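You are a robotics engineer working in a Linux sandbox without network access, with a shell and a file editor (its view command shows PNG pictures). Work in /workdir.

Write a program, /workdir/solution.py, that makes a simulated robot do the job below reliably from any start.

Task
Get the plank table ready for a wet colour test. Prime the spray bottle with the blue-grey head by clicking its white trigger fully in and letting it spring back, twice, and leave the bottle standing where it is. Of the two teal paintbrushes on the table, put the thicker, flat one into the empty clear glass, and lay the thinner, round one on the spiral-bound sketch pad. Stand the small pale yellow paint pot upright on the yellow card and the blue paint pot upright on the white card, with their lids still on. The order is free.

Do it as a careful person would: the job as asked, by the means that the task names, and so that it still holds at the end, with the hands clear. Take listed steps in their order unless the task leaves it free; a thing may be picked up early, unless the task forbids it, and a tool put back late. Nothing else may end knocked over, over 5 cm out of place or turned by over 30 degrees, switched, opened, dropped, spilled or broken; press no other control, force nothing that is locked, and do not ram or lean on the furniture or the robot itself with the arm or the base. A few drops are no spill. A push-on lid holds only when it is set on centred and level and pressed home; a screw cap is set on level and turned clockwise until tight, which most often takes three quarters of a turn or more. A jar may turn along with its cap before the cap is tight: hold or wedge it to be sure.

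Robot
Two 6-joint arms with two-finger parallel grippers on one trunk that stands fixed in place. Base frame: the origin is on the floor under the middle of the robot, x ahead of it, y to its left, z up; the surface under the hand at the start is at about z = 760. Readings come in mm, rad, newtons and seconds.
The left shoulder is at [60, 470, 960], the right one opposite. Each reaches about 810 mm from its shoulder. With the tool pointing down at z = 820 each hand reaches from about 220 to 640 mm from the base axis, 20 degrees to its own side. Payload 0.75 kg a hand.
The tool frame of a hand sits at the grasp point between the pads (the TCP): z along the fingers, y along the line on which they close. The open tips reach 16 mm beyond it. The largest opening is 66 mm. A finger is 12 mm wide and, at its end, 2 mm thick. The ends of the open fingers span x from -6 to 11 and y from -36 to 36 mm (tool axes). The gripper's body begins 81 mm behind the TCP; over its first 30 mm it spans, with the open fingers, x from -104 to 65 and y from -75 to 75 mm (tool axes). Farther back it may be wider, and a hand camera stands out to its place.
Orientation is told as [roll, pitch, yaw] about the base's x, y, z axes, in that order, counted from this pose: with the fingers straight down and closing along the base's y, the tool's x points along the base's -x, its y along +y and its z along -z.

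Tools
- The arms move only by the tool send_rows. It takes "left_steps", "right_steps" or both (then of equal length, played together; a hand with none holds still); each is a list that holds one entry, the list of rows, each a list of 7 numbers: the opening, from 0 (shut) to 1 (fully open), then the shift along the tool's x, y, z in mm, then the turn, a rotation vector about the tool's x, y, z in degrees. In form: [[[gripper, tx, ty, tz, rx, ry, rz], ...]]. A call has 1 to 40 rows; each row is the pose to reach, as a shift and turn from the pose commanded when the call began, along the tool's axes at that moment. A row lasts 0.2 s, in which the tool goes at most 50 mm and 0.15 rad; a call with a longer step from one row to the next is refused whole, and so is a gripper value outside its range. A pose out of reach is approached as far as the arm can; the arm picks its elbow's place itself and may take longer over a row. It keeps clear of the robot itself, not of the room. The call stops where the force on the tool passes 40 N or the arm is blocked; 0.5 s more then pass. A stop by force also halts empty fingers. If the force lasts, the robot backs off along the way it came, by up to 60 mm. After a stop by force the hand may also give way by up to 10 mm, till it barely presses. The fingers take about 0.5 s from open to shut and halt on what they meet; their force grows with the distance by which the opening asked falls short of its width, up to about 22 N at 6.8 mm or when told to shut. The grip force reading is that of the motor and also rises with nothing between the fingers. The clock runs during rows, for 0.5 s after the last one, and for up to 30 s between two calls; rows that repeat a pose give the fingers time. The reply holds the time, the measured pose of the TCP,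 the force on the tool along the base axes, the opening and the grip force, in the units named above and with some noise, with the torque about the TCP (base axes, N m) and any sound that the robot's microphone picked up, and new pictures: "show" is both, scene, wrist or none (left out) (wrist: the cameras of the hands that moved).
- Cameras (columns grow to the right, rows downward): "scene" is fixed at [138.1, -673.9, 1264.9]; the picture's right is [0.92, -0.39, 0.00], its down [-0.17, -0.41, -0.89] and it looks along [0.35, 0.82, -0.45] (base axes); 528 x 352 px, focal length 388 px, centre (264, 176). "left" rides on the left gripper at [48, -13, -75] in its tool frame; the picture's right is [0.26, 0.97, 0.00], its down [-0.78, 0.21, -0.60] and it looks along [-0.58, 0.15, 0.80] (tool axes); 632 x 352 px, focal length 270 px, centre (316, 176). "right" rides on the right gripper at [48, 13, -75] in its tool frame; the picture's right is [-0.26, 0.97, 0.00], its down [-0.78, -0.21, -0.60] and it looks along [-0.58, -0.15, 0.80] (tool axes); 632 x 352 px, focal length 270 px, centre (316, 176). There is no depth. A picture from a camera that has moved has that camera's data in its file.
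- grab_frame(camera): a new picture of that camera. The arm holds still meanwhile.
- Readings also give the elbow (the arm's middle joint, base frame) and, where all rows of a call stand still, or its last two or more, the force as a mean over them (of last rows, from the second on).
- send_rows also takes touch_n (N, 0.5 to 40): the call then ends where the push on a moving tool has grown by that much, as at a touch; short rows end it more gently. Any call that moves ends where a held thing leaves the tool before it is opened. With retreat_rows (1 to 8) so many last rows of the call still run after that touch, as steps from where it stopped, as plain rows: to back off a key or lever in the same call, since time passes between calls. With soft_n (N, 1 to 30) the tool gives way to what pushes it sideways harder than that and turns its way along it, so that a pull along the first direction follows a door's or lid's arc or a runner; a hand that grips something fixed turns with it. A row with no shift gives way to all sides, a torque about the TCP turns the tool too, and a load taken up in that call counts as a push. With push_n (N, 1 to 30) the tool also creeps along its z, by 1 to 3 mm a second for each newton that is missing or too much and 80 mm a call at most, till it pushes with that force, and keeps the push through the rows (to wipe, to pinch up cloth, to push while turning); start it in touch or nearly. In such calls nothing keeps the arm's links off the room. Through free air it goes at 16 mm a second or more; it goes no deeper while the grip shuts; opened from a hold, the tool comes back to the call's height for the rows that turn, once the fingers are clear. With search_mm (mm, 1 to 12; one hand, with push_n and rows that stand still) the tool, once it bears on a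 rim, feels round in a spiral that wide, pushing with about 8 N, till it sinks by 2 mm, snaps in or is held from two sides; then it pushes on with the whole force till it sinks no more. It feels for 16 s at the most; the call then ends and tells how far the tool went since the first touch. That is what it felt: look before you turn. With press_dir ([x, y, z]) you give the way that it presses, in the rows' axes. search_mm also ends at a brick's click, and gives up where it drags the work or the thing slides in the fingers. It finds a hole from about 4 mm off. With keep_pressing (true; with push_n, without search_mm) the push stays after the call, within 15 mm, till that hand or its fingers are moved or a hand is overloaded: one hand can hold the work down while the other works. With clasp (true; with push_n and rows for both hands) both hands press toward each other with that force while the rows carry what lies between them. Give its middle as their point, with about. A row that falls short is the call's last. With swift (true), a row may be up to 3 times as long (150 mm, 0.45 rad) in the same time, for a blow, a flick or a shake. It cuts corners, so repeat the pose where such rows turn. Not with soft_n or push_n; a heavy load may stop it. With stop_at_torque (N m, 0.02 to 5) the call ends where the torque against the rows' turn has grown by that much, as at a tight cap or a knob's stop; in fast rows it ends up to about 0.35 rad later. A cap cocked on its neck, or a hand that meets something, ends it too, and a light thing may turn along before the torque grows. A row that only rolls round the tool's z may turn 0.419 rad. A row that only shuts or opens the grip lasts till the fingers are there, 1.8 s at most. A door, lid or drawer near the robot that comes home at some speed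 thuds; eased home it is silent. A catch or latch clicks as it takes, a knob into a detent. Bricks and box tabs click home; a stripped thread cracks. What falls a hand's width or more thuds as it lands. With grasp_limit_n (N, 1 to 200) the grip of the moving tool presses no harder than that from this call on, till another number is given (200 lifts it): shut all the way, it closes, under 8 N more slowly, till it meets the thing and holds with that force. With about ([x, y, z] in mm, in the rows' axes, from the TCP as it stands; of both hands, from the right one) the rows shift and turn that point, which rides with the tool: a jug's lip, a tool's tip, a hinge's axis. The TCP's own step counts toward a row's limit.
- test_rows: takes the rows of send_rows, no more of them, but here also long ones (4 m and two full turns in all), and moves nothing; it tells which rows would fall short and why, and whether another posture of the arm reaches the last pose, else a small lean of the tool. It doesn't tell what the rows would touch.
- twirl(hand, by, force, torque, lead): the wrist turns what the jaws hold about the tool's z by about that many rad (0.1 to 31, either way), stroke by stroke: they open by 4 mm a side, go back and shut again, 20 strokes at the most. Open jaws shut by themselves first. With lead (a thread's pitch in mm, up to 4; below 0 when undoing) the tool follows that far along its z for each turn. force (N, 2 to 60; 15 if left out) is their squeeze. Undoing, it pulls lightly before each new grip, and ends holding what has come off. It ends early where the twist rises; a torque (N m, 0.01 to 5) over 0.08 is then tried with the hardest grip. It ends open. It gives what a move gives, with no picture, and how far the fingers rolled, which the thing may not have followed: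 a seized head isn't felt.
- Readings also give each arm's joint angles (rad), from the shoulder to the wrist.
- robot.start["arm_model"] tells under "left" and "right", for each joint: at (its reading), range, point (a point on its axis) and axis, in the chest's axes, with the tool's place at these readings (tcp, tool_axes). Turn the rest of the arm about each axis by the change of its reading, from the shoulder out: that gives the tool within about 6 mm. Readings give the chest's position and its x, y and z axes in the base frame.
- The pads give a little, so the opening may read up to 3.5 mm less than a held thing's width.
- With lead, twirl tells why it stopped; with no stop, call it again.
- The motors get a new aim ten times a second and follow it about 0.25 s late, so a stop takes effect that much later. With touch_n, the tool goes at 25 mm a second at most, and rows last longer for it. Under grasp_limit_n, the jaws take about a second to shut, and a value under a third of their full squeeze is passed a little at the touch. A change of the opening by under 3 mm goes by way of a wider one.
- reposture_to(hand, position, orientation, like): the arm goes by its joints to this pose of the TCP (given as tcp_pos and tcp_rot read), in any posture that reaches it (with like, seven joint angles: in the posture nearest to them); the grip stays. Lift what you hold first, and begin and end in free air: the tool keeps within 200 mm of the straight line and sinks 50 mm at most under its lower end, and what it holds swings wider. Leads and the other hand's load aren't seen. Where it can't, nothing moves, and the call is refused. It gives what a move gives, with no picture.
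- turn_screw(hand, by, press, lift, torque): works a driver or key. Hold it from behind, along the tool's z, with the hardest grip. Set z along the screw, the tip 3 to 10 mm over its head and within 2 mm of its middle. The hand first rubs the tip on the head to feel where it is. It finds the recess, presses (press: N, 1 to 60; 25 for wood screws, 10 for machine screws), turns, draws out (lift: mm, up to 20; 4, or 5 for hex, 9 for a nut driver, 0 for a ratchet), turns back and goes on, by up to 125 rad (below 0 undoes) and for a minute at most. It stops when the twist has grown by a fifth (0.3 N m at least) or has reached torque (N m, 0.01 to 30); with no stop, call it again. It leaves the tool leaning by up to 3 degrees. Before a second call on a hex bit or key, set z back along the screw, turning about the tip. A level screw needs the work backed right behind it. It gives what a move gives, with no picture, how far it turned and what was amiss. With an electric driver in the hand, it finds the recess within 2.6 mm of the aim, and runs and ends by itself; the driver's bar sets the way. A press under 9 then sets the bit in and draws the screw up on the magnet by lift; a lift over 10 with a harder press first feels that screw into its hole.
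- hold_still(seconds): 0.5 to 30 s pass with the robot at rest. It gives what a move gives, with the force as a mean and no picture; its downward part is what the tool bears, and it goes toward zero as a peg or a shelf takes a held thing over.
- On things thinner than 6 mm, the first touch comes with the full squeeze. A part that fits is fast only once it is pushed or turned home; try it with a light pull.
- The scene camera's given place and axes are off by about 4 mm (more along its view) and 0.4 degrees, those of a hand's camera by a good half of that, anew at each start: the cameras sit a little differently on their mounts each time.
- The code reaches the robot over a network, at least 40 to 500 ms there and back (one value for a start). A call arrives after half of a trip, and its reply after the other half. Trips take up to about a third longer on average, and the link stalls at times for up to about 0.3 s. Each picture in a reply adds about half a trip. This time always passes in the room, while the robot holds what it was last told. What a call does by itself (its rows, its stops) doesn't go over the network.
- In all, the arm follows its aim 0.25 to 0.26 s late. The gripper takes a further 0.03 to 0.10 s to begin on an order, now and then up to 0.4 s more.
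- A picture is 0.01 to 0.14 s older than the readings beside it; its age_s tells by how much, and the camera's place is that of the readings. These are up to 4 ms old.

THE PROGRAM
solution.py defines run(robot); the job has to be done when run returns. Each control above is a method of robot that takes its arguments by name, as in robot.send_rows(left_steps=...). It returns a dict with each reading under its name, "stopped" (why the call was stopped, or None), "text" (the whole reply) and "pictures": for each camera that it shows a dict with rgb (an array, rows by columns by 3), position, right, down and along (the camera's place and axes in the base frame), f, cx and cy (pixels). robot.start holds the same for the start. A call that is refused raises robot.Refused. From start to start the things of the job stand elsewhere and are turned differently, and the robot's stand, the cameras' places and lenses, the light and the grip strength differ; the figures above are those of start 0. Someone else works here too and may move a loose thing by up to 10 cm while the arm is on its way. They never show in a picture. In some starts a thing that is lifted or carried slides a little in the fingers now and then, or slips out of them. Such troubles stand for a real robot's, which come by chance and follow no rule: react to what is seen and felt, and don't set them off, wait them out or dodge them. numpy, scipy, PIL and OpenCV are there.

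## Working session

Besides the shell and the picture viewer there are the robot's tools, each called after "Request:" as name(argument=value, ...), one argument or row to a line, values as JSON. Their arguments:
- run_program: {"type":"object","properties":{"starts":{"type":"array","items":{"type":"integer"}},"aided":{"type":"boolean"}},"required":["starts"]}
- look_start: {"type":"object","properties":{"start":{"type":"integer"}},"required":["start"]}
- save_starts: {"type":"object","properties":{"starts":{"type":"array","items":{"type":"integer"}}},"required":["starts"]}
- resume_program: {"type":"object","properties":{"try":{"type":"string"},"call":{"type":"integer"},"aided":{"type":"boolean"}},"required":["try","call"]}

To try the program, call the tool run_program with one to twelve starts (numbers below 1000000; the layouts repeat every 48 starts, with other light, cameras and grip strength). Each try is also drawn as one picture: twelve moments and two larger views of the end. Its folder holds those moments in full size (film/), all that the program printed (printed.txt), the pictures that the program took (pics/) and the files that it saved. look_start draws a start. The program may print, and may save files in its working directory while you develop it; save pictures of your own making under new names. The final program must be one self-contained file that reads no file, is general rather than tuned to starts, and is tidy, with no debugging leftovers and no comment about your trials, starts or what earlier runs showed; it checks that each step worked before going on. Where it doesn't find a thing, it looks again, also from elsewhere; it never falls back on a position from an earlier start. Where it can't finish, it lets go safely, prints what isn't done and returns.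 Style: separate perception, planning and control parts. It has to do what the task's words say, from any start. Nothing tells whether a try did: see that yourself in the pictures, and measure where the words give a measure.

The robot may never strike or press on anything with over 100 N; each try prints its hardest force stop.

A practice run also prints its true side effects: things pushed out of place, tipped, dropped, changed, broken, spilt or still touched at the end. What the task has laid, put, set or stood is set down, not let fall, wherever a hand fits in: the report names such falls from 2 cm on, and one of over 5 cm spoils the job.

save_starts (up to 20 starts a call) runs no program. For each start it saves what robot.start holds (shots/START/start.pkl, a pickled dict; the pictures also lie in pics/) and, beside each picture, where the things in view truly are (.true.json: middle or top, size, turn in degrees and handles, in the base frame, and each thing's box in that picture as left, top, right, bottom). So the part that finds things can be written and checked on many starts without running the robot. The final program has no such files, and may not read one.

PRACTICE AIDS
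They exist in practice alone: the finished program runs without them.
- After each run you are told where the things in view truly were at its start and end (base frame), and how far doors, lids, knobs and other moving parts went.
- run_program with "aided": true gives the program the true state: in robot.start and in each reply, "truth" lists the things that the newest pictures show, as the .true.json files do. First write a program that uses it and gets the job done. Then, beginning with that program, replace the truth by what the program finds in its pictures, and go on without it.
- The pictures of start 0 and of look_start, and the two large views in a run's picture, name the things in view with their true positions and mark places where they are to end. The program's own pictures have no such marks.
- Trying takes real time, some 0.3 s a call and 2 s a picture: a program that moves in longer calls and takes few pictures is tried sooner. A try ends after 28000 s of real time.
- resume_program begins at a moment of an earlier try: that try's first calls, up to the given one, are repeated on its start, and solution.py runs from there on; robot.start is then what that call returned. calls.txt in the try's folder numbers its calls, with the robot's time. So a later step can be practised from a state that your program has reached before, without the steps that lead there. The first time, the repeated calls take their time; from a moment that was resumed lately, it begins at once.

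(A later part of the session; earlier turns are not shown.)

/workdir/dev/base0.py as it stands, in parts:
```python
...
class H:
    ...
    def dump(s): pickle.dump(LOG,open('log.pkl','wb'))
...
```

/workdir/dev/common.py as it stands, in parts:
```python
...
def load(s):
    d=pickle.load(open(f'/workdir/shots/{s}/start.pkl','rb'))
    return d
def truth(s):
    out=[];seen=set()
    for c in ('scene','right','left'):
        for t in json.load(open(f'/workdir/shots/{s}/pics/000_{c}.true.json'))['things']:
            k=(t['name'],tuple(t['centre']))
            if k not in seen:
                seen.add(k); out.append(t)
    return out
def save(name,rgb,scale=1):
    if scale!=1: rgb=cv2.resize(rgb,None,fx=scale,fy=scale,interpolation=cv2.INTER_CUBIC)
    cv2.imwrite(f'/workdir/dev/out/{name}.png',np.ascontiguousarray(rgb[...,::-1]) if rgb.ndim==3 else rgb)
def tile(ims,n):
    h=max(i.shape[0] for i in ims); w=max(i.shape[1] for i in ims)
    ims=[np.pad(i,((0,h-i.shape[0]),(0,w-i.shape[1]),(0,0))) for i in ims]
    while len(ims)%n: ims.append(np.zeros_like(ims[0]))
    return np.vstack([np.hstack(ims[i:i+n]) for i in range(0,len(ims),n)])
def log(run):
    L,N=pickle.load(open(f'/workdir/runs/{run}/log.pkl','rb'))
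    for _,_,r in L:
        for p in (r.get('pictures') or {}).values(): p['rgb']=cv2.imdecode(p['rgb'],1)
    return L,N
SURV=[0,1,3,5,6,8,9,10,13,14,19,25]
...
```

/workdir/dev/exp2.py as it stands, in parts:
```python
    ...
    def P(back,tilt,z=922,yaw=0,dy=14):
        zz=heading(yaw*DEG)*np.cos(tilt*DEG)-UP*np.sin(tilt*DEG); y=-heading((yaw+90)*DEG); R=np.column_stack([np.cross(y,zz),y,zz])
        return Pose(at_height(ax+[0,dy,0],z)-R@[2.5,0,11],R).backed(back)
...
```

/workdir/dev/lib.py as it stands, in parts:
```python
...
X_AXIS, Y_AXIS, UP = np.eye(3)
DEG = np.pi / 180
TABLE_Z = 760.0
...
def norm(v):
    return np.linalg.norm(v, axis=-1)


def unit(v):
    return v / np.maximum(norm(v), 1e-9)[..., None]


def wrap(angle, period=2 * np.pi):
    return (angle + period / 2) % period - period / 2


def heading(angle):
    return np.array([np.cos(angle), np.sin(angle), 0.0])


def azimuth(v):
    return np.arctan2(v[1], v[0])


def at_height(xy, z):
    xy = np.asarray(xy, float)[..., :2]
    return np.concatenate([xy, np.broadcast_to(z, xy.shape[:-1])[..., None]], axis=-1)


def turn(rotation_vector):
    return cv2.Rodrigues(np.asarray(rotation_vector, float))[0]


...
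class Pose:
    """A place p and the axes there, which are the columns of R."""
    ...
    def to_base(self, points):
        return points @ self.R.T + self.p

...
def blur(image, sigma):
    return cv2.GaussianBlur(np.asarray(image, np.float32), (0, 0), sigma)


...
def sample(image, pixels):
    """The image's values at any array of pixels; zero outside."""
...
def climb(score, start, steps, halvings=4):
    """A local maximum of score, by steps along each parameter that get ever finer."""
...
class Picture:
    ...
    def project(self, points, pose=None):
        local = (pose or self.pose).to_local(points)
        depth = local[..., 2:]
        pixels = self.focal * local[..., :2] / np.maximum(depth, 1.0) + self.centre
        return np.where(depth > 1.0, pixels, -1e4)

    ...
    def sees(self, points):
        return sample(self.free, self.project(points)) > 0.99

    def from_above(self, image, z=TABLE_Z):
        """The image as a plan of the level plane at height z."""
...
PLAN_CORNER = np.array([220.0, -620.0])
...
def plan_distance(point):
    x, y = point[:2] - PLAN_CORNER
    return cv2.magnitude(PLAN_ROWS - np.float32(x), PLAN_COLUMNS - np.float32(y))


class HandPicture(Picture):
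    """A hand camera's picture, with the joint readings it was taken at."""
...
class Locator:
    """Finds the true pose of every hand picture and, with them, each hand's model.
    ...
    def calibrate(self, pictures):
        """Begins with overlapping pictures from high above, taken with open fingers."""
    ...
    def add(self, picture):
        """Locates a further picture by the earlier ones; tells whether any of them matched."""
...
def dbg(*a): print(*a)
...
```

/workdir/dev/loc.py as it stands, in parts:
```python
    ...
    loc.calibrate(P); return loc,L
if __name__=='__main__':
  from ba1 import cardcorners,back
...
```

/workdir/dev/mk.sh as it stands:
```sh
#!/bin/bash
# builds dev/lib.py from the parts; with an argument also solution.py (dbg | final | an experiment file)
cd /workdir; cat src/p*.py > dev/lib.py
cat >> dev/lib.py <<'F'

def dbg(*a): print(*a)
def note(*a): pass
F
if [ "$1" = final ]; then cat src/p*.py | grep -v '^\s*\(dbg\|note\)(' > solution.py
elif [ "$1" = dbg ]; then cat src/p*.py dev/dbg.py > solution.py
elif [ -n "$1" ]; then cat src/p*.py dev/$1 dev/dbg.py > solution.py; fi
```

Request:
run_program(
  starts=[8],
  aided=true,
)

```text
start 8: the program ran to its end; ended at 125 s after 72 calls; force stops 0; side effects: none; picture: runs/006_start8/film.png
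truly, at the start (base frame, mm): spray bottle trigger middle [485.0, 128.0, 928.0], turned to -0.0 degrees (shut 0.0, open 20.0); flat paintbrush middle [620.0, 328.0, 767.0], turned -32.0 degrees; mixing glass middle [598.0, 217.0, 797.0], turned 109.0 degrees; round paintbrush middle [427.0, -159.0, 764.0], turned -16.0 degrees; sketch pad middle [645.0, -109.0, 769.0], turned 6.0 degrees; paint pot middle [450.0, 250.0, 770.0], turned 90.0 degrees; painting card middle [420.0, 352.0, 760.0], turned -10.0 degrees; paint pot middle [470.0, -40.0, 770.0], turned 90.0 degrees; painting card middle [381.0, -25.0, 760.0], turned 109.0 degrees; paint pot lid middle [470.0, -40.0, 781.0], turned 90.0 degrees; water spray bottle middle [485.0, 101.0, 864.0], turned 90.0 degrees; paint pot lid middle [420.0, -265.0, 781.0], turned -69.0 degrees; paint pot middle [420.0, -265.0, 770.0], turned -69.0 degrees; paint pot lid middle [450.0, 250.0, 781.0], turned 90.0 degrees; paint pot lid middle [455.0, -330.0, 781.0], turned -136.0 degrees; paint pot middle [455.0, -330.0, 770.0], turned -136.0 degrees
truly, at the end (base frame, mm): spray bottle trigger middle [485.0, 128.0, 928.0], turned to -0.0 degrees (shut 0.0, open 20.0); flat paintbrush middle [620.0, 328.0, 767.0], turned -32.0 degrees; mixing glass middle [598.0, 217.0, 797.0], turned 109.0 degrees; round paintbrush middle [427.0, -159.0, 764.0], turned -16.0 degrees; sketch pad middle [645.0, -109.0, 769.0], turned 6.0 degrees; paint pot middle [450.0, 250.0, 770.0], turned 90.0 degrees; painting card middle [420.0, 352.0, 760.0], turned -10.0 degrees; paint pot middle [470.0, -40.0, 770.0], turned 90.0 degrees; painting card middle [381.0, -25.0, 760.0], turned 109.0 degrees; water spray bottle middle [485.0,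 101.0, 864.0], turned 90.0 degrees; paint pot lid middle [470.0, -40.0, 781.0], turned 90.0 degrees; paint pot lid middle [450.0, 250.0, 781.0], turned 90.0 degrees; paint pot lid middle [455.0, -330.0, 781.0], turned -136.0 degrees; paint pot lid middle [420.0, -265.0, 781.0], turned -69.0 degrees; paint pot lid middle [425.0, -390.0, 781.0], turned 157.0 degrees; paint pot middle [455.0, -330.0, 770.0], turned -136.0 degrees
truly, parts that move: spray bottle trigger turns from 0 (shut) to 20 (open) degrees: -0 at the start, -0 to -0 on the way, -0 at the end; top page turns from 0 (shut) to 182 (open) degrees: -0 at the start, -0 to -0 on the way, -0 at the end
4.4]
[53]   move left [373.6 101.7 929.9] err [-1.1 -0.8 -1.1] [-3  2  1  0 -1  4] [-1  0  1  1 -1 -1] [ 2  7 -6 -9 -1 11] F [1.6, -5.8, 2.4]
[54]   move left [374.5 103.7 930.3] err [-0.2  1.2 -0.7] [ 1 -1  7  5  1 -7] [ 1 -1  0  0  1 -1] [ 0 36  0 -4 -6  4] F [3.3, -13.4, -7.7]
[55]   move left [375.5 102.9 932.2] err [0.8 0.4 1.2] [ 2 -1 -3 -2  2  1] [ 0  0 -1 -1  0  1] [ 1 35 10 -2 -4 -6] F [0.2, 5.4, -6.1]
[56]   move left [374.  103.8 930.4] err [-0.7  1.3 -0.6] [-1 -1  6  2  1 -1] [-1  1  1  1 -1 -1] [ 0  5  0 -7  0  3] F [1.5, -4.1, 3.8]
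[57]   move left [373.3 103.6 930. ] err [-1.4  1.1 -1. ] [-3 -1  4 -4  2 -1] [ 0  1 -1 -1 -1  0] [-2  5 14 -8  2  3] F [-2.9, 12.3, 3.7]
[58]   look left True [ 0.1  0.2  1.5 -0.  -0.2 -0.1]
[58] [-1.2  0.6  1.9  1.8  1.2  0.7] -17.61109815593636
[59]   move left [413.  102.5 926.5] err [-1.4  0.   1.1] [-3 -4  4  0  1  2] [ 1  1 -1  1 -1  1] [-3  1 18 -7  3 -3] F [-6.6, 12.4, 5.0]
[60]   move left [415.1 101.9 924.7] err [ 0.7 -0.6 -0.7] [ 2  3 -1  5 -1  1] [ 1  1 -1  0 -1 -1] [-2  4 17 -2  1  3] F [-5.8, 11.4, 4.5]
[61]   move left [415.  102.4 925.1] err [ 0.7 -0.1 -0.3] [ 2  3  0  8  2 -4] [-1 -1  1 -1  1 -1] [ 1 39  1  0 -3 -2] F [5.3, -12.2, -7.2]
[62]   move left [414.3 103.4 925.6] err [-0.   0.9  0.2] [ 1 -3  2 -4 -2  0] [-1 -1  0 -1 -1  1] [ 1 36  3 -4 -1 -3] F [4.7, -9.9, -8.8]
[63]   move left [415.4 101.3 925.1] err [ 1.  -1.2 -0.3] [ 2  2 -5  1 -4  1] [ 0  1 -1  1  1  0] [ 2  6 12 -6 -7 -2] F [-5.2, 12.3, 5.1]
[64]   move left [414.9 102.4 924.7] err [ 0.5 -0.1 -0.7] [ 2  2  1  6 -1 -3] [-1 -1  1 -1  1 -1] [ 2 37  2  1 -9 -5] F [5.5, -14.2, -8.2]
[65]   look left True [ 0.2  0.1  1.  -0.  -0.1 -0.1]
[65] [-1.1  0.6  1.9  1.8  1.2  0.7] 7.693392925939364
[66]   move left [437.9 103.8 922.8] err [-1.2  1.3  0.9] [-2 -3  7  3  6 -7] [ 1  1 -1  1 -1  1] [ -3   3  19  -3   5 -10] F [-8.4, 12.4, 4.1]
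[67]   move left [440.  102.5 921.7] err [ 0.9  0.  -0.2] [ 2  1 -4 -5 -2  6] [ 1  1 -1 -1 -1  1] [-1  4 14 -3  3 -4] F [-8.0, 12.4, 4.1]
[68]   move left [439.9 102.6 921.8] err [ 0.8  0.1 -0.1] [ 1  1 -5 -6 -1  8] [-1 -1  1  1  1 -1] [  2  38  -3  -9 -10   2] F [7.2, -11.1, -8.6]
[69]   move left [439.1 103.1 922.2] err [-0.   0.6  0.3] [1 0 4 7 3 1] [-1 -1  1  1  1 -1] [ 2 37  1 -3 -6  4] F [8.0, -12.8, -7.7]
[70]   move left [439.1 101.8 922. ] err [-0.  -0.7  0.1] [ 0  0 -1  0 -2  2] [ 0  0 -1 -1 -1 -1] [ 1 37 13 -4  1  5] F [-0.5, 0.8, -9.1]
[71]   look left True [ 0.1 -0.2  0.8 -0.1 -0.1 -0. ]
cpu 10.8
```

```bash
cd /workdir/dev; python3 - <<'E'
from lib import *
from common import *
L,N=log('006_start8')
ims=[L[n[0]][2]['pictures']['left']['rgb'] for n in N if n[1]=='picture']
print(len(ims))
save('a',tile([i[:220,130:500] for i in ims],3),1.4)
E
```

```text
7
```

View /workdir/dev/out/a.png

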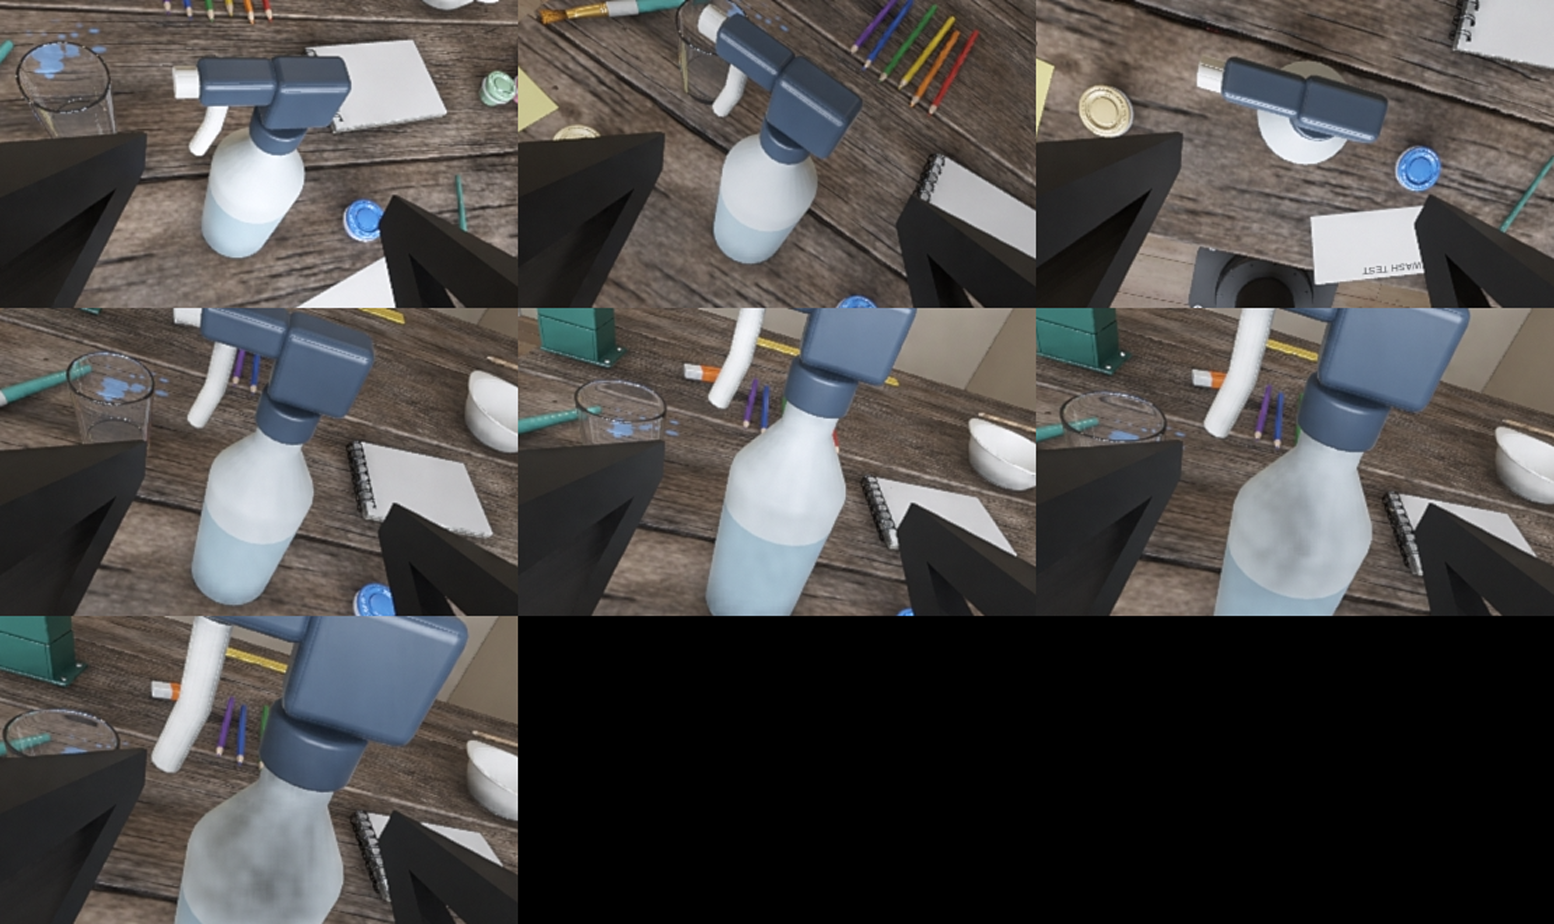

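```bash
cd /workdir/dev; cat >> common.py <<'E'
def replay(run,upto=None):
    """Locator rebuilt from a run's log; pictures get .call and .truth"""
    import lib
    L,N=log(run); loc=lib.Locator(L[0][2]); P=[]; last=L[0][2]
    for i,(n,kw,r) in enumerate(L[:upto]):
        if 'left_opening' in r: last=r
        if n=='grab_frame' and kw['camera']!='scene':
            h=kw['camera']; p=lib.HandPicture(r['pictures'][h],loc.models[h],last[h+'_opening']); p.call=i; p.truth=r.get('truth'); P.append(p)
            if len(P)==12: loc.calibrate(P)
            elif len(P)>12: loc.add(p)
    return loc,L,N
E
cat > bot0.py <<'E'
from lib import *
from common import *
import os
if not os.path.exists('out/b8.pkl'):
    loc,L,N=replay('006_start8')
    for p in loc.pictures: p.grain=p.has_grain=None
    pickle.dump(loc,open('out/b8.pkl','wb'))
loc=pickle.load(open('out/b8.pkl','rb'))
V=loc.pictures[12:]
def feat(p):
    c=np.log(p.rgb+np.float32(4)); f=np.dstack([c[...,0]-c[...,1],c[...,2]-c[...,1],c.mean(2)])
    g=at_height(np.argwhere(loc.table[::5,::5])*5+PLAN_CORNER,760); g=g[p.sees(g)]
    return f-np.median(sample(f,p.project(g)),0)
F=[feat(p) for p in V]
S=3
def up(a): return cv2.resize(np.float32(a),None,fx=S,fy=S,interpolation=cv2.INTER_LINEAR)
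H=[up(np.clip((f[...,1]-f[...,0]-0.33)/0.08,-1,1).clip(None,np.clip((0.62-f[...,2])/0.1,-1,1))*p.free) for f,p in zip(F,V)]
W=[up(np.clip((f[...,2]-0.5)/0.15,-1,1)*p.free) for f,p in zip(F,V)]
ball=np.array([v for v in product((-1,0,1),repeat=3) if any(v)],float); ball=unit(ball)
ring=np.array([heading(a) for a in np.arange(24)*15*DEG])
def box(a0,a1,w,z0,z1,r): return (np.array(list(product((a0+r,a1-r),(-w+r,w-r),(z0+r,z1-r))))[:,None]+r*ball).reshape(-1,3)
def cyl(r0,z0,r1,z1): return np.vstack([ring*r0+UP*z0,ring*r1+UP*z1])
def rod(a0,z0,a1,z1,r): return np.vstack([ball*r+[a0,0,z0],ball*r+[a1,0,z1]])
names='x y yaw b0 b1 bw bz0 bz1 f1 fw fz0 fz1 cr cz0 t0 t1 tz1 t2 tz2 tr n1 nr nz br bz nkr nkz'.split()
x0=[485,88.5,90,-27,12,12,933,968,48,9,948,967,16,917,38,39,926,45,905,4.5,60,7,958,33,878,12.5,908]
def parts(v):
    d=dict(zip(names,v)); g=type('o',(),d)
    head=[box(g.b0,g.b1,g.bw,g.bz0,g.bz1,3),box(5,g.f1,g.fw,g.fz0,g.fz1,3),cyl(g.cr,g.cz0,g.cr,g.bz0)]
    white=[rod(g.t0,950,g.t1,g.tz1,g.tr),rod(g.t1,g.tz1,g.t2,g.tz2,g.tr),np.vstack([ring[:,[2,0,1]]*g.nr+[a,0,g.nz] for a in (g.f1,g.n1)]),cyl(g.br,762,g.br,g.bz),cyl(g.br,g.bz,g.nkr,g.nkz),cyl(g.nkr,g.nkz,g.nkr,g.cz0)]
    return Pose(np.array([g.x,g.y,0]),turn(UP*g.yaw*DEG)),head,white
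def polys(p,pose,ps): return [cv2.convexHull(np.int32(((p.project(pose.to_base(a))+.5)*S-.5)*16)) for a in ps]
def score(v):
    pose,head,white=parts(v); s=0
    for p,h,w in zip(V,H,W):
        m=np.zeros(h.shape,np.uint8); k=m.copy()
        for q in polys(p,pose,head): cv2.fillConvexPoly(m,q,1,shift=4)
        for q in polys(p,pose,white): cv2.fillConvexPoly(k,q,1,shift=4)
        k[m>0]=0
        s+=cv2.mean(h,m)[0]*cv2.countNonZero(m)+cv2.mean(w,k)[0]*cv2.countNonZero(k)*.5
    return s
v=np.array(x0,float); b=score(v)
for st in (2,2,1,1,.5,.5,.25):
    for i in range(len(v)):
        for sg in (1,-1):
            for _ in range(4):
                t=v.copy(); t[i]+=sg*st; c=score(t)
                if c<=b: break
                v,b=t,c
print(b,dict(zip(names,v.tolist())))
pose,head,white=parts(v); ims=[]
for p in V:
    im=cv2.resize(p.rgb,None,fx=S,fy=S,interpolation=cv2.INTER_CUBIC)
    for q in polys(p,pose,head+white): cv2.polylines(im,[q],True,(255,0,0),1,cv2.LINE_AA,4)
    ims.append(im[:190*S,220*S:450*S])
save('a',tile([ims[i] for i in (0,1,2,3,4,6)],3),.7)
E
time python3 bot0.py
```

```text
579641.9019762338 {'x': 481.5, 'y': 90.25, 'yaw': 90.0, 'b0': -25.25, 'b1': 12.25, 'bw': 10.0, 'bz0': 935.75, 'bz1': 968.25, 'f1': 47.25, 'fw': 7.75, 'fz0': 953.5, 'fz1': 969.25, 'cr': 15.0, 'cz0': 919.0, 't0': 36.25, 't1': 39.0, 'tz1': 924.5, 't2': 44.75, 'tz2': 908.5, 'tr': 4.75, 'n1': 58.25, 'nr': 5.5, 'nz': 960.75, 'br': 31.75, 'bz': 876.75, 'nkr': 10.75, 'nkz': 909.0}
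real	0m23.283s
user	0m23.509s
sys	0m0.491s
```

View /workdir/dev/out/a.png

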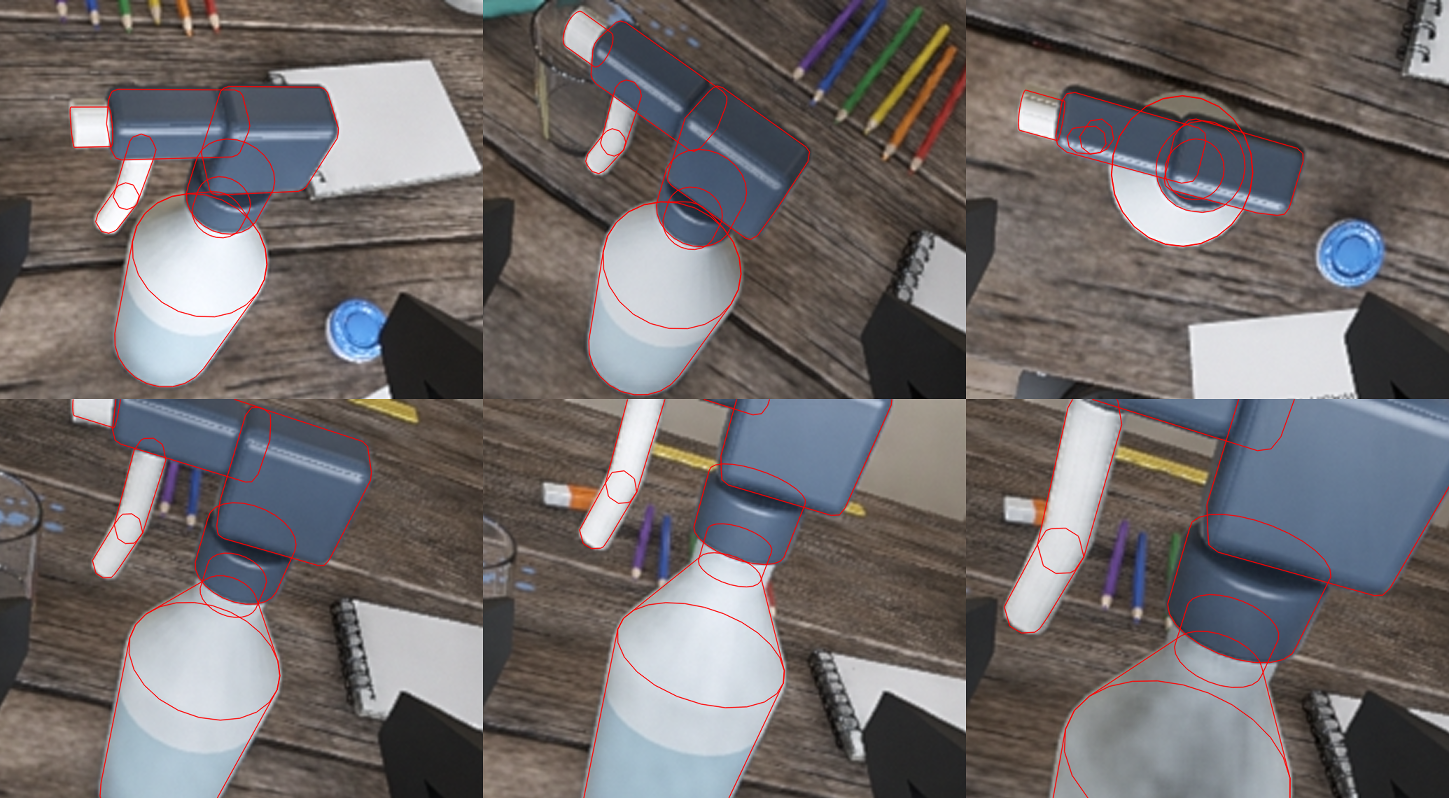

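```bash
cd /workdir/dev; cat > br0.py <<'E'
from lib import *
from common import *
rows=[]
for n in ('flat','round'):
  ims=[]
  for s in SURV:
    loc=pickle.load(open(f'out/loc{s}.pkl','rb')); t=[t for t in truth(s) if t['name']==n+' paintbrush'][0]
    P=Pose(np.array(t['centre']),turn(UP*t['yaw']*DEG))
    g=np.mgrid[-110:110:1/3,-18:18:1/3].transpose(2,1,0); X=P.to_base(at_height(g,0))
    best=max(loc.pictures,key=lambda p:p.sees(X[::20,::20]).mean()**6/norm(p.pose.p-P.p))
    im=sample(best.rgb,best.project(X)).astype(np.uint8)
    for k in range(0,221,10): im[-(8 if (k-110)%50==0 else 3):,min(k*3,659)]=(255,0,0)
    ims.append(im)
  rows+= [ims[i] for i in (0,2,4,6,8)]
save('a',np.hstack([np.vstack(rows[:5]),np.vstack(rows[5:])]))
E
python3 br0.py
```

```text
(no output)
```

View /workdir/dev/out/a.png

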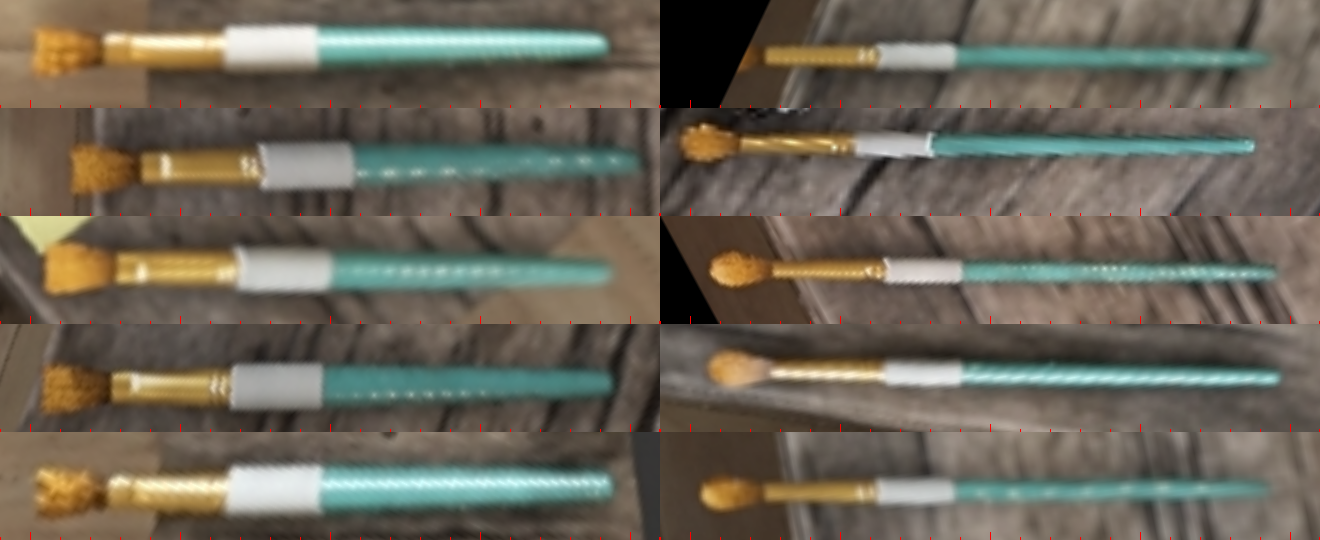

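```bash
cd /workdir; cat > src/p3_detect.py <<'E'


# ======================================================================================
# Perception: the things
# ======================================================================================

# A tint is log(red / green), log(blue / green) and log brightness, each less that of the wood
# in the same picture. A colour is a usual tint and how far from it the colour still counts.
COLOURS = {
    "white": ((-0.11, 0.10, 0.78), (0.15, 0.14, 0.45)),
    "pale": ((-0.15, 0.11, 0.75), (0.21, 0.17, 0.45)),
    "yellow": ((-0.10, -0.18, 0.68), (0.15, 0.15, 0.48)),
    "cream": ((-0.06, -0.09, 0.65), (0.14, 0.12, 0.45)),
    "blue": ((-0.57, 0.43, 0.40), (0.32, 0.22, 0.55)),
    "blue-grey": ((-0.26, 0.27, 0.05), (0.23, 0.21, 0.62)),
    "teal": ((-0.53, 0.08, 0.37), (0.30, 0.22, 0.85)),
    "gold": ((0.08, -0.48, 0.35), (0.27, 0.34, 0.85)),
}
SEARCH_RADIUS = 150.0


def flat_pose(xy, yaw=0.0, z=TABLE_Z):
    return Pose(at_height(xy, z), turn(UP * yaw))


def circle(radius, z=0.0, count=16):
    return np.array([radius * heading(a) + z * UP for a in np.arange(count) * 2 * np.pi / count])


def lattice(xs, ys, zs=(0.0,)):
    return np.array(list(product(xs, ys, zs)), float)


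def plan_values(plan, points):
    return sample(plan, (points[..., :2] - PLAN_CORNER)[..., ::-1])


def peaks(plan, least, spacing):
    """The places of a plan's local maxima, the highest first."""
    cells = np.argwhere((plan > least) & (plan == ndimage.maximum_filter(plan, 2 * spacing + 1)))
    return cells[np.argsort(-plan[tuple(cells.T)])] + PLAN_CORNER


class Sight:
    """What some located pictures show together, near a given place or anywhere."""

    def __init__(self, pictures, table, near=None):
        self.pictures = pictures
        self.region = cv2.distanceTransform(np.uint8(~table), cv2.DIST_L2, 3) < 130
        if near is not None:
            self.region &= plan_distance(near) < SEARCH_RADIUS
        spots = at_height(np.argwhere(table[::5, ::5]) * 5 + PLAN_CORNER, TABLE_Z)
        self.tints = [self.tint(picture, spots) for picture in pictures]
        self.plans = {}

    @staticmethod
    def tint(picture, table_spots):
        red, green, blue = cv2.split(np.log(picture.rgb + np.float32(4)))
        tint = cv2.merge([red - green, blue - green, (red + green + blue) / 3])
        spots = table_spots[picture.sees(table_spots)]
        wood = sample(tint, picture.project(spots)) if len(spots) > 30 else tint[picture.free]
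        return tint - np.median(wood, axis=0)

    def likeness(self, colour):
        """For each picture: 1 where it has the colour, -1 where not, 0 on the fingers."""
        usual, spread = np.float32(COLOURS[colour])
        return [np.clip(3 * (1 - norm((tint - usual) / spread)), -1, 1) * picture.free
                for tint, picture in zip(self.tints, self.pictures)]

    def merge(self, plans, z):
        """One plan of many, trusting nearer views more, and a plan of what was seen at all."""
        total, weights = 0.0, np.float32(0.002)
        for picture, plan in zip(self.pictures, plans):
            distance = plan_distance(picture.pose.p) ** 2 + np.float32(picture.pose.p[2] - z) ** 2
            weight = (picture.from_above(picture.free, z) > 0.99) * (250 ** 2 / distance) ** 2
            total, weights = total + (plan.T * weight.T).T, weights + weight
        return (total.T / weights.T).T, 1 - 0.002 / weights

    def plan(self, colour, z):
        if (colour, z) not in self.plans:
            self.plans[colour, z] = self.merge(
                (picture.from_above(image, z)
                 for picture, image in zip(self.pictures, self.likeness(colour))), z)
        return self.plans[colour, z]

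    def roundness(self, z, inner, outer):
        """A plan of how well the edges in a ring about each spot run round that spot."""
        if ("edges", z) not in self.plans:
            self.plans["edges", z] = self.merge(
                (self.edges(picture.from_above(tint[..., 2], z))
                 for picture, tint in zip(self.pictures, self.tints)), z)
        edges = self.plans["edges", z][0]
        x, y = np.mgrid[-outer:outer + 1, -outer:outer + 1]
        ring = (np.hypot(x, y) >= inner) & (np.hypot(x, y) <= outer + 0.3)
        double = 2 * np.arctan2(y, x)
        return sum(cv2.filter2D(edges[..., k].copy(), -1, np.float32(ring * wave / ring.sum()))
                   for k, wave in enumerate((np.cos(double), np.sin(double)))) * self.region

    @staticmethod
    def edges(shade):
        """The edges' direction as a vector of twice its angle, of length 1 on strong edges."""
        along_x, along_y = np.gradient(blur(shade, 0.7))
        strength = along_x ** 2 + along_y ** 2 + np.float32(0.03 ** 2)
        return cv2.merge([(along_x ** 2 - along_y ** 2) / strength,
                          2 * along_x * along_y / strength])


class Thing:
    """A thing on the table. Its own frame has the origin at table height.

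    outline holds the points that a good view of it shows, and posts (x, y, radius, bottom,
    top) fill the room that it takes. pose is where it was last seen.
    """

    outline = np.zeros((1, 3))
    posts = np.zeros((0, 5))

    def __init__(self, name):
        self.name = name
        self.pose = None

    def find(self, sight):
        """Its pose, or None if the pictures do not show it."""
        raise NotImplementedError

    def placed_posts(self):
        if self.pose is None:
            return Thing.posts
        places = self.pose.to_base(at_height(self.posts, 0.0))[:, :2]
        return np.hstack([places, self.posts[:, 2:] + [0, TABLE_Z, TABLE_Z]])


class Pot(Thing):
    """A paint pot, known by the rings on its lid and the lid's colour."""

    RADIUS, HEIGHT = 21.0, 24.0
    outline = circle(RADIUS + 6, HEIGHT, 8)
    posts = np.array([[0, 0, RADIUS, 0, HEIGHT]])
    LID_Z = TABLE_Z + HEIGHT - 1

    def __init__(self, name, colour):
        super().__init__(name)
        self.colour = colour

    @classmethod
    def lids(cls, sight):
        rings = sight.roundness(cls.LID_Z, 11, 22)
        return [climb(lambda xy: plan_values(blurred, xy), place, [0.5, 0.5], 2)[0]
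                for blurred in [blur(rings, 1.5)] for place in peaks(rings, 0.3, 30)]

    def find(self, sight):
        lid = np.vstack([circle(radius) for radius in (6, 12, 17)])
        plan = sight.plan(self.colour, self.LID_Z)[0]
        for place in self.lids(sight):
            dbg("      lid", self.name, place, round(float(plan_values(sight.roundness(self.LID_Z, 11, 22), place)), 2), round(float(plan_values(plan, lid[:, :2] + place).mean()), 2))
            if plan_values(plan, lid[:, :2] + place).mean() > 0:
                return flat_pose(place)
        return None


class Glass(Thing):
    """The clear glass, known by its rim, through which the table shows."""

    RADIUS, HEIGHT = 34.0, 75.0
    outline = circle(RADIUS + 4, HEIGHT, 10)
    posts = np.array([[0, 0, RADIUS, 0, HEIGHT]])

    def find(self, sight):
        rings = sight.roundness(TABLE_Z + self.HEIGHT, 30, 35)
        pale = sight.plan("pale", TABLE_Z + self.HEIGHT)[0]
        for place in peaks(rings, 0.15, 30):
            dbg("      rim", place, round(float(plan_values(rings, place)), 2), round(float(plan_values(pale, circle(24)[:, :2] + place).mean()), 2))
        for place in peaks(rings, 0.25, 30):
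            if plan_values(pale, circle(24)[:, :2] + place).mean() < 0:
                return flat_pose(place)
        return None


class FlatThing(Thing):
    """A thing known by a pattern of colours on a level plane.

    The pattern's parts are (colour, points, weight), with a weight below zero where the colour
    must be absent. The first part's colour covers the origin.
    """

    pattern = ()
    height = 0.0
    least_agreement = 0.7

    def find(self, sight):
        plans = [sight.plan(colour, TABLE_Z + self.height) for colour, _, _ in self.pattern]
        both = [blur(cv2.merge(plan), 0.8) for plan in plans]

        def totals(x, y, yaw):
            pose = flat_pose([x, y], yaw)
            return sum(plan_values(plan, pose.to_base(points)).mean(0) * [weight, abs(weight)]
                       for plan, (_, points, weight) in zip(both, self.pattern))

        def agreement(place):
            score, seen = totals(*place)
            return score / (seen + 0.02)

        best, best_score = None, 0.3
        for rough in self.rough_places([plan for plan, _ in plans], sight.region):
            place, agrees = climb(agreement, rough, [2.0, 2.0, 2 * DEG], 3)
            dbg("      flat", self.name, place[:2], round(place[2] / DEG), round(float(agrees), 2), np.round(totals(*place), 2).tolist())
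            if agrees > self.least_agreement and totals(*place)[0] > best_score:
                best, best_score = flat_pose(place[:2], place[2]), totals(*place)[0]
        return best

    def rough_places(self, plans, region):
        """The best few places (x, y, yaw) on a coarse grid."""
        cells = np.argwhere(((plans[0] > 0.2) & region)[::3, ::3]) * 3
        cells = cells[::len(cells) // 2500 + 1] + PLAN_CORNER
        if not len(cells):
            return []
        lenient = [cv2.dilate(blur(plan * np.sign(weight), 1), np.ones((5, 5))) * abs(weight)
                   for plan, (_, _, weight) in zip(plans, self.pattern)]
        yaws = np.arange(0, 360, 4) * DEG
        scores = np.array([
            sum(plan_values(plan, cells[:, None] + (points @ turn(UP * yaw).T)[:, :2]).mean(1)
                for plan, (_, points, _) in zip(lenient, self.pattern)) for yaw in yaws])
        places = []
        while len(places) < 4 and scores.max() > 0.3:
            k, cell = np.unravel_index(scores.argmax(), scores.shape)
            places.append([*cells[cell], yaws[k]])
            scores[np.ix_(np.abs(wrap(yaws - yaws[k], np.pi)) < 0.3,
                          norm(cells - cells[cell]) < 40)] = 0
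        return places


class Sheet(FlatThing):
    """A card or the pad's page, long side along x."""

    def __init__(self, name, colour, length, width, height):
        super().__init__(name)
        self.half = np.array([length, width]) / 2
        self.height = height
        self.outline = self.border(8, 3) + height * UP
        inside = lattice(*(np.linspace(-0.7, 0.7, 5)[:, None] * self.half).T)
        self.pattern = ((colour, inside, 0.2),
                        (colour, np.vstack([self.border(-2, 7), self.border(-7, 5)]), 0.4),
                        (colour, np.vstack([self.border(3, 7), self.border(8, 5)]), -0.4))

    def border(self, outward, count):
        along = np.linspace(-0.85, 0.85, count)[:, None] * self.half
        across = np.array([[-1], [1]]) * (self.half + outward)
        return np.vstack([lattice(along[:, 0], across[:, 1]), lattice(across[:, 0], along[:, 1])])


class Brush(FlatThing):
    """A teal brush along x, with the bristles' tip at x = TIP and the handle's end at END."""

    TIP, END = -130.0, 59.0
    least_agreement = 0.55

    def __init__(self, name, thickness, band):
        super().__init__(name)
        self.height = thickness / 2
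        self.outline = lattice(np.linspace(self.TIP + 20, self.END + 8, 8), (-10, 10), [self.height])
        self.posts = np.array([[x, 0, 8, 0, thickness] for x in np.linspace(self.TIP, self.END, 13)])
        first, last = self.TIP + np.array(band)
        xs = np.linspace(last + 3, self.END - 3, 14)
        radii = self.height * np.linspace(0.98, 0.62, 14)

        def beside(offsets):
            return np.vstack([np.column_stack([xs, sign * offsets, 0 * xs]) for sign in (1, -1)])

        ends = lattice([last - 8, last - 4, self.END + 3, self.END + 7], (-1, 1))
        self.pattern = (
            ("teal", beside(0.65 * radii), 0.36), ("teal", beside(radii + 2), -0.3),
            ("teal", ends, -0.1),
            ("white", lattice(np.linspace(first + 3, last - 3, 5), (-1, 1)), 0.12),
            ("gold", lattice(np.linspace(self.TIP + 6, first - 5, 7), (-1, 1)), 0.12))


def rounded_box(low, high, radius=3.0):
    corners = lattice(*np.array([low, high]).T + [radius, -radius])
    return (corners[:, None] + radius * BALL).reshape(-1, 3)


def rod(start, end, radius):
    return np.vstack([start + radius * BALL, end + radius * BALL])


BALL = unit(np.delete(lattice(*[(-1, 0, 1)] * 3), 13, axis=0))


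class Bottle(Thing):
    """The spray bottle, nozzle along x, known by the outlines of its convex parts."""

    HEAD = (rounded_box([-25.5, -10.5, 175], [12.5, 10.5, 208.5]),
            rounded_box([5, -8, 193], [47.5, 8, 209]),
            np.vstack([circle(15.3, 158.5), circle(15.3, 175)]))
    PALE_PARTS = (rod([36.3, 0, 190], [39, 0, 164.5], 5), rod([39, 0, 164.5], [44.8, 0, 148.5], 5),
                  rod([50, 0, 201], [53, 0, 201], 6),
                  np.vstack([circle(32.3, 2), circle(32.3, 117)]),
                  np.vstack([circle(32.3, 117), circle(11.3, 149), circle(11.3, 159)]))
    COLLAR_BACK, TRIGGER_FRONT, TRIGGER_HEIGHT = -15.5, 45.0, 162.0
    outline = np.array([[-28, 0, 175], [-28, 0, 208], [60, 0, 208], [50, 0, 145], [0, 0, 160],
                        [0, 0, 120], [0, 0, 60]], float)
    posts = np.array([[0, 0, 33, 0, 125], [0, 0, 22, 125, 145], [0, 0, 16, 145, 175],
                      [-14, 0, 14, 175, 209], [6, 0, 12, 175, 209], [25, 0, 11, 192, 209],
                      [49, 0, 11, 192, 209], [42, 0, 8, 143, 192]], float)

    def find(self, sight):
        evidence = sum(blur(sight.plan(colour, TABLE_Z + z)[0], 6) for colour, z in (
            ("pale", 30), ("pale", 80), ("pale", 125), ("blue-grey", 170), ("blue-grey", 198)))
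        views = list(zip(sight.pictures, sight.likeness("blue-grey"), sight.likeness("pale")))
        best, best_score = None, 0.0
        for place in peaks(evidence * sight.region, 0.5, 25)[:2]:
            head = flat_pose(place).to_base(self.outline)
            shown = sorted(views, key=lambda view: -view[0].sees(head).sum())[:3]

            def score(place):
                return sum(self.overlap(view, flat_pose(place[:2], place[2])) for view in shown)

            rough = max(([*place, yaw] for yaw in np.arange(0, 360, 15) * DEG),
                        key=lambda place: score(place)[0])
            place, _ = climb(lambda place: score(place)[0], rough, [4.0, 4.0, 8 * DEG], 5)
            total, head_total, head_area = score(place)
            dbg("      bottle", place[:2], round(place[2] / DEG), round(total), round(head_total), round(head_area))
            if head_area > 300 and head_total > 0.4 * head_area and total > best_score:
                best, best_score = flat_pose(place[:2], place[2]), total
        return best

    def overlap(self, view, pose):
        """How well the outlines cover their colours: in all, for the head, and its area."""
        picture, blue_grey, pale = view
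        head, rest = (self.silhouette(picture, pose, parts)
                      for parts in (self.HEAD, self.PALE_PARTS))
        on_head = np.vdot(head, blue_grey)
        return np.array([on_head + 0.4 * np.vdot(np.maximum(rest - head, 0), pale), on_head,
                         head[picture.free].sum()])

    @staticmethod
    def silhouette(picture, pose, parts):
        mask = np.zeros(picture.free.shape, np.uint8)
        for part in parts:
            pixels = picture.project(pose.to_base(part))
            if np.abs(pixels).max() < 3000:
                cv2.fillConvexPoly(mask, cv2.convexHull(np.int32(16 * pixels)), 255, cv2.LINE_AA, 4)
        return mask * np.float32(1 / 255)


class Scene:
    """The things of the job, and the other paint pots, which must not be knocked."""

    def __init__(self):
        self.bottle = Bottle("spray bottle")
        self.glass = Glass("glass")
        self.pad = Sheet("sketch pad", "white", 152.0, 107.0, 12.0)
        self.yellow_card = Sheet("yellow card", "yellow", 127.0, 76.0, 0.0)
        self.white_card = Sheet("white card", "white", 127.0, 76.0, 0.0)
        self.yellow_pot = Pot("yellow pot", "cream")
        self.blue_pot = Pot("blue pot", "blue")
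        self.flat_brush = Brush("flat brush", 14.0, (63, 94))
        self.round_brush = Brush("round brush", 8.0, (58, 84))
        self.things = list(vars(self).values())
E
dev/mk.sh; cd dev; cat > det0.py <<'E'
from lib import *
import lib
from common import *
import time,sys
def tposes(T):
    o={}
    def P(t,d=0): return flat_pose(t['centre'],(t['yaw']+d)*DEG)
    by=lambda n:[t for t in T if t['name']==n]
    for t in by('water spray bottle'): o['spray bottle']=P(t)@Pose(np.array([-12.5,0,0]),np.eye(3))
    for t in by('mixing glass'): o['glass']=P(t)
    for t in by('sketch pad'): o['sketch pad']=P(t,90)
    c=sorted(by('painting card'),key=lambda t:t['centre'][1])
    if len(c)==2: o['white card'],o['yellow card']=map(P,c)
    for n in('flat','round'):
        for t in by(n+' paintbrush'): o[n+' brush']=P(t)@Pose(np.array([35.5,0,0]),np.eye(3))
    if 'spray bottle' in o:
        off=o['spray bottle'].p-[485,38.5,760]; o['yellow pot']=flat_pose(off+[450,200,0]); o['blue pot']=flat_pose(off+[470,-90,0])
    return o
if __name__=='__main__':
  if len(sys.argv)<2: lib.dbg=lambda *a:None
  for s in ([int(a) for a in sys.argv[1:]] or SURV):
    loc=pickle.load(open(f'out/loc{s}.pkl','rb')); T=tposes(truth(s)); t0=time.time()
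    S=Sight(loc.pictures,loc.table); sc=Scene(); out=[]
    for th in sc.things:
        p=th.find(S); t=T.get(th.name)
        if p is None or t is None: out.append(th.name[:7]+(' NONE' if p is None else ' ?')); continue
        dy=wrap(azimuth(p.R[:,0])-azimuth(t.R[:,0]),np.pi if isinstance(th,Sheet) else 2*np.pi)/DEG
        out.append('%s %d,%d'%(th.name[:1]+th.name.split()[-1][:3],*np.round(p.p-t.p)[:2])+('' if isinstance(th,(Pot,Glass)) else '/%d'%round(dy)))
    print(s,'%.0fs'%(time.time()-t0),' | '.join(out))
E
python3 det0.py
```

```text
0 13s sbot -3,2/-177 | ggla -1,3 | sketch  NONE | ycar -2,2/0 | wcar -1,2/0 | ypot -2,3 | bpot -1,2 | fbru -4,4/-1 | rbru -1,1/1
1 12s sbot 2,1/0 | ggla 2,1 | spad 2,-2/0 | ycar 3,0/0 | wcar 4,0/0 | ypot 2,0 | bpot 3,0 | fbru 2,-1/-1 | rbru 6,-1/0
3 11s sbot 9,0/3 | ggla 9,1 | spad 10,4/0 | ycar 9,0/0 | wcar 9,1/-1 | ypot 8,1 | bpot 8,0 | fbru 10,0/0 | rbru 10,0/0
5 11s sbot 0,-4/0 | ggla 3,-7 | spad -8,-7/-1 | ycar 3,-6/0 | wcar 0,-4/-1 | ypot 3,-5 | bpot 0,-6 | fbru 3,-5/-1 | rbru 0,-6/0
6 11s sbot -1,2/2 | ggla -1,1 | spad -7,4/1 | ycar 0,0/0 | wcar 0,0/0 | ypot -1,0 | bpot 0,0 | fbru 0,1/-1 | rbru 1,1/0
8 11s sbot -3,0/0 | ggla -1,-1 | spad -3,-6/0 | ycar -1,0/0 | wcar -2,-1/0 | ypot -2,-1 | bpot -3,-2 | fbru -1,-2/-1 | rbru -3,-1/0
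9 10s sbot -2,1/-5 | ggla 1,3 | spad 4,6/0 | ycar 1,2/0 | wcar 2,2/0 | ypot 0,2 | bpot 1,2 | fbru 0,2/0 | rbru 1,1/1
10 10s sbot 3,-2/178 | ggla 4,-3 | spad 0,0/0 | ycar 5,-2/0 | wcar 4,-3/-1 | ypot 4,-2 | bpot 3,-3 | fbru 4,-3/-2 | rbru 3,-3/0
13 9s sbot -1,1/-1 | ggla 1,0 | spad 0,-4/-1 | ycar 0,2/0 | wcar -1,2/0 | ypot 0,1 | bpot -1,0 | fbru 0,2/0 | rbru -2,1/-1
14 11s sbot 0,8/0 | ggla -1,8 | spad 4,12/1 | ycar -1,6/1 | wcar 3,6/0 | ypot -2,7 | bpot 2,7 | fbru -2,6/1 | rbru 5,5/1
19 10s sbot -5,0/-2 | ggla -2,1 | sketch  NONE | ycar -2,2/0 | wcar -3,2/0 | ypot -3,2 | bpot -4,1 | fbru -1,-1/0 | rbru -4,1/0
25 10s sbot 5,-6/-16 | ggla 7,-8 | spad -6,-7/-1 | ycar 7,-5/0 | wcar 4,-4/0 | ypot 6,-5 | bpot 3,-6 | fbru 6,-7/-2 | rbru 3,-6/-1
```

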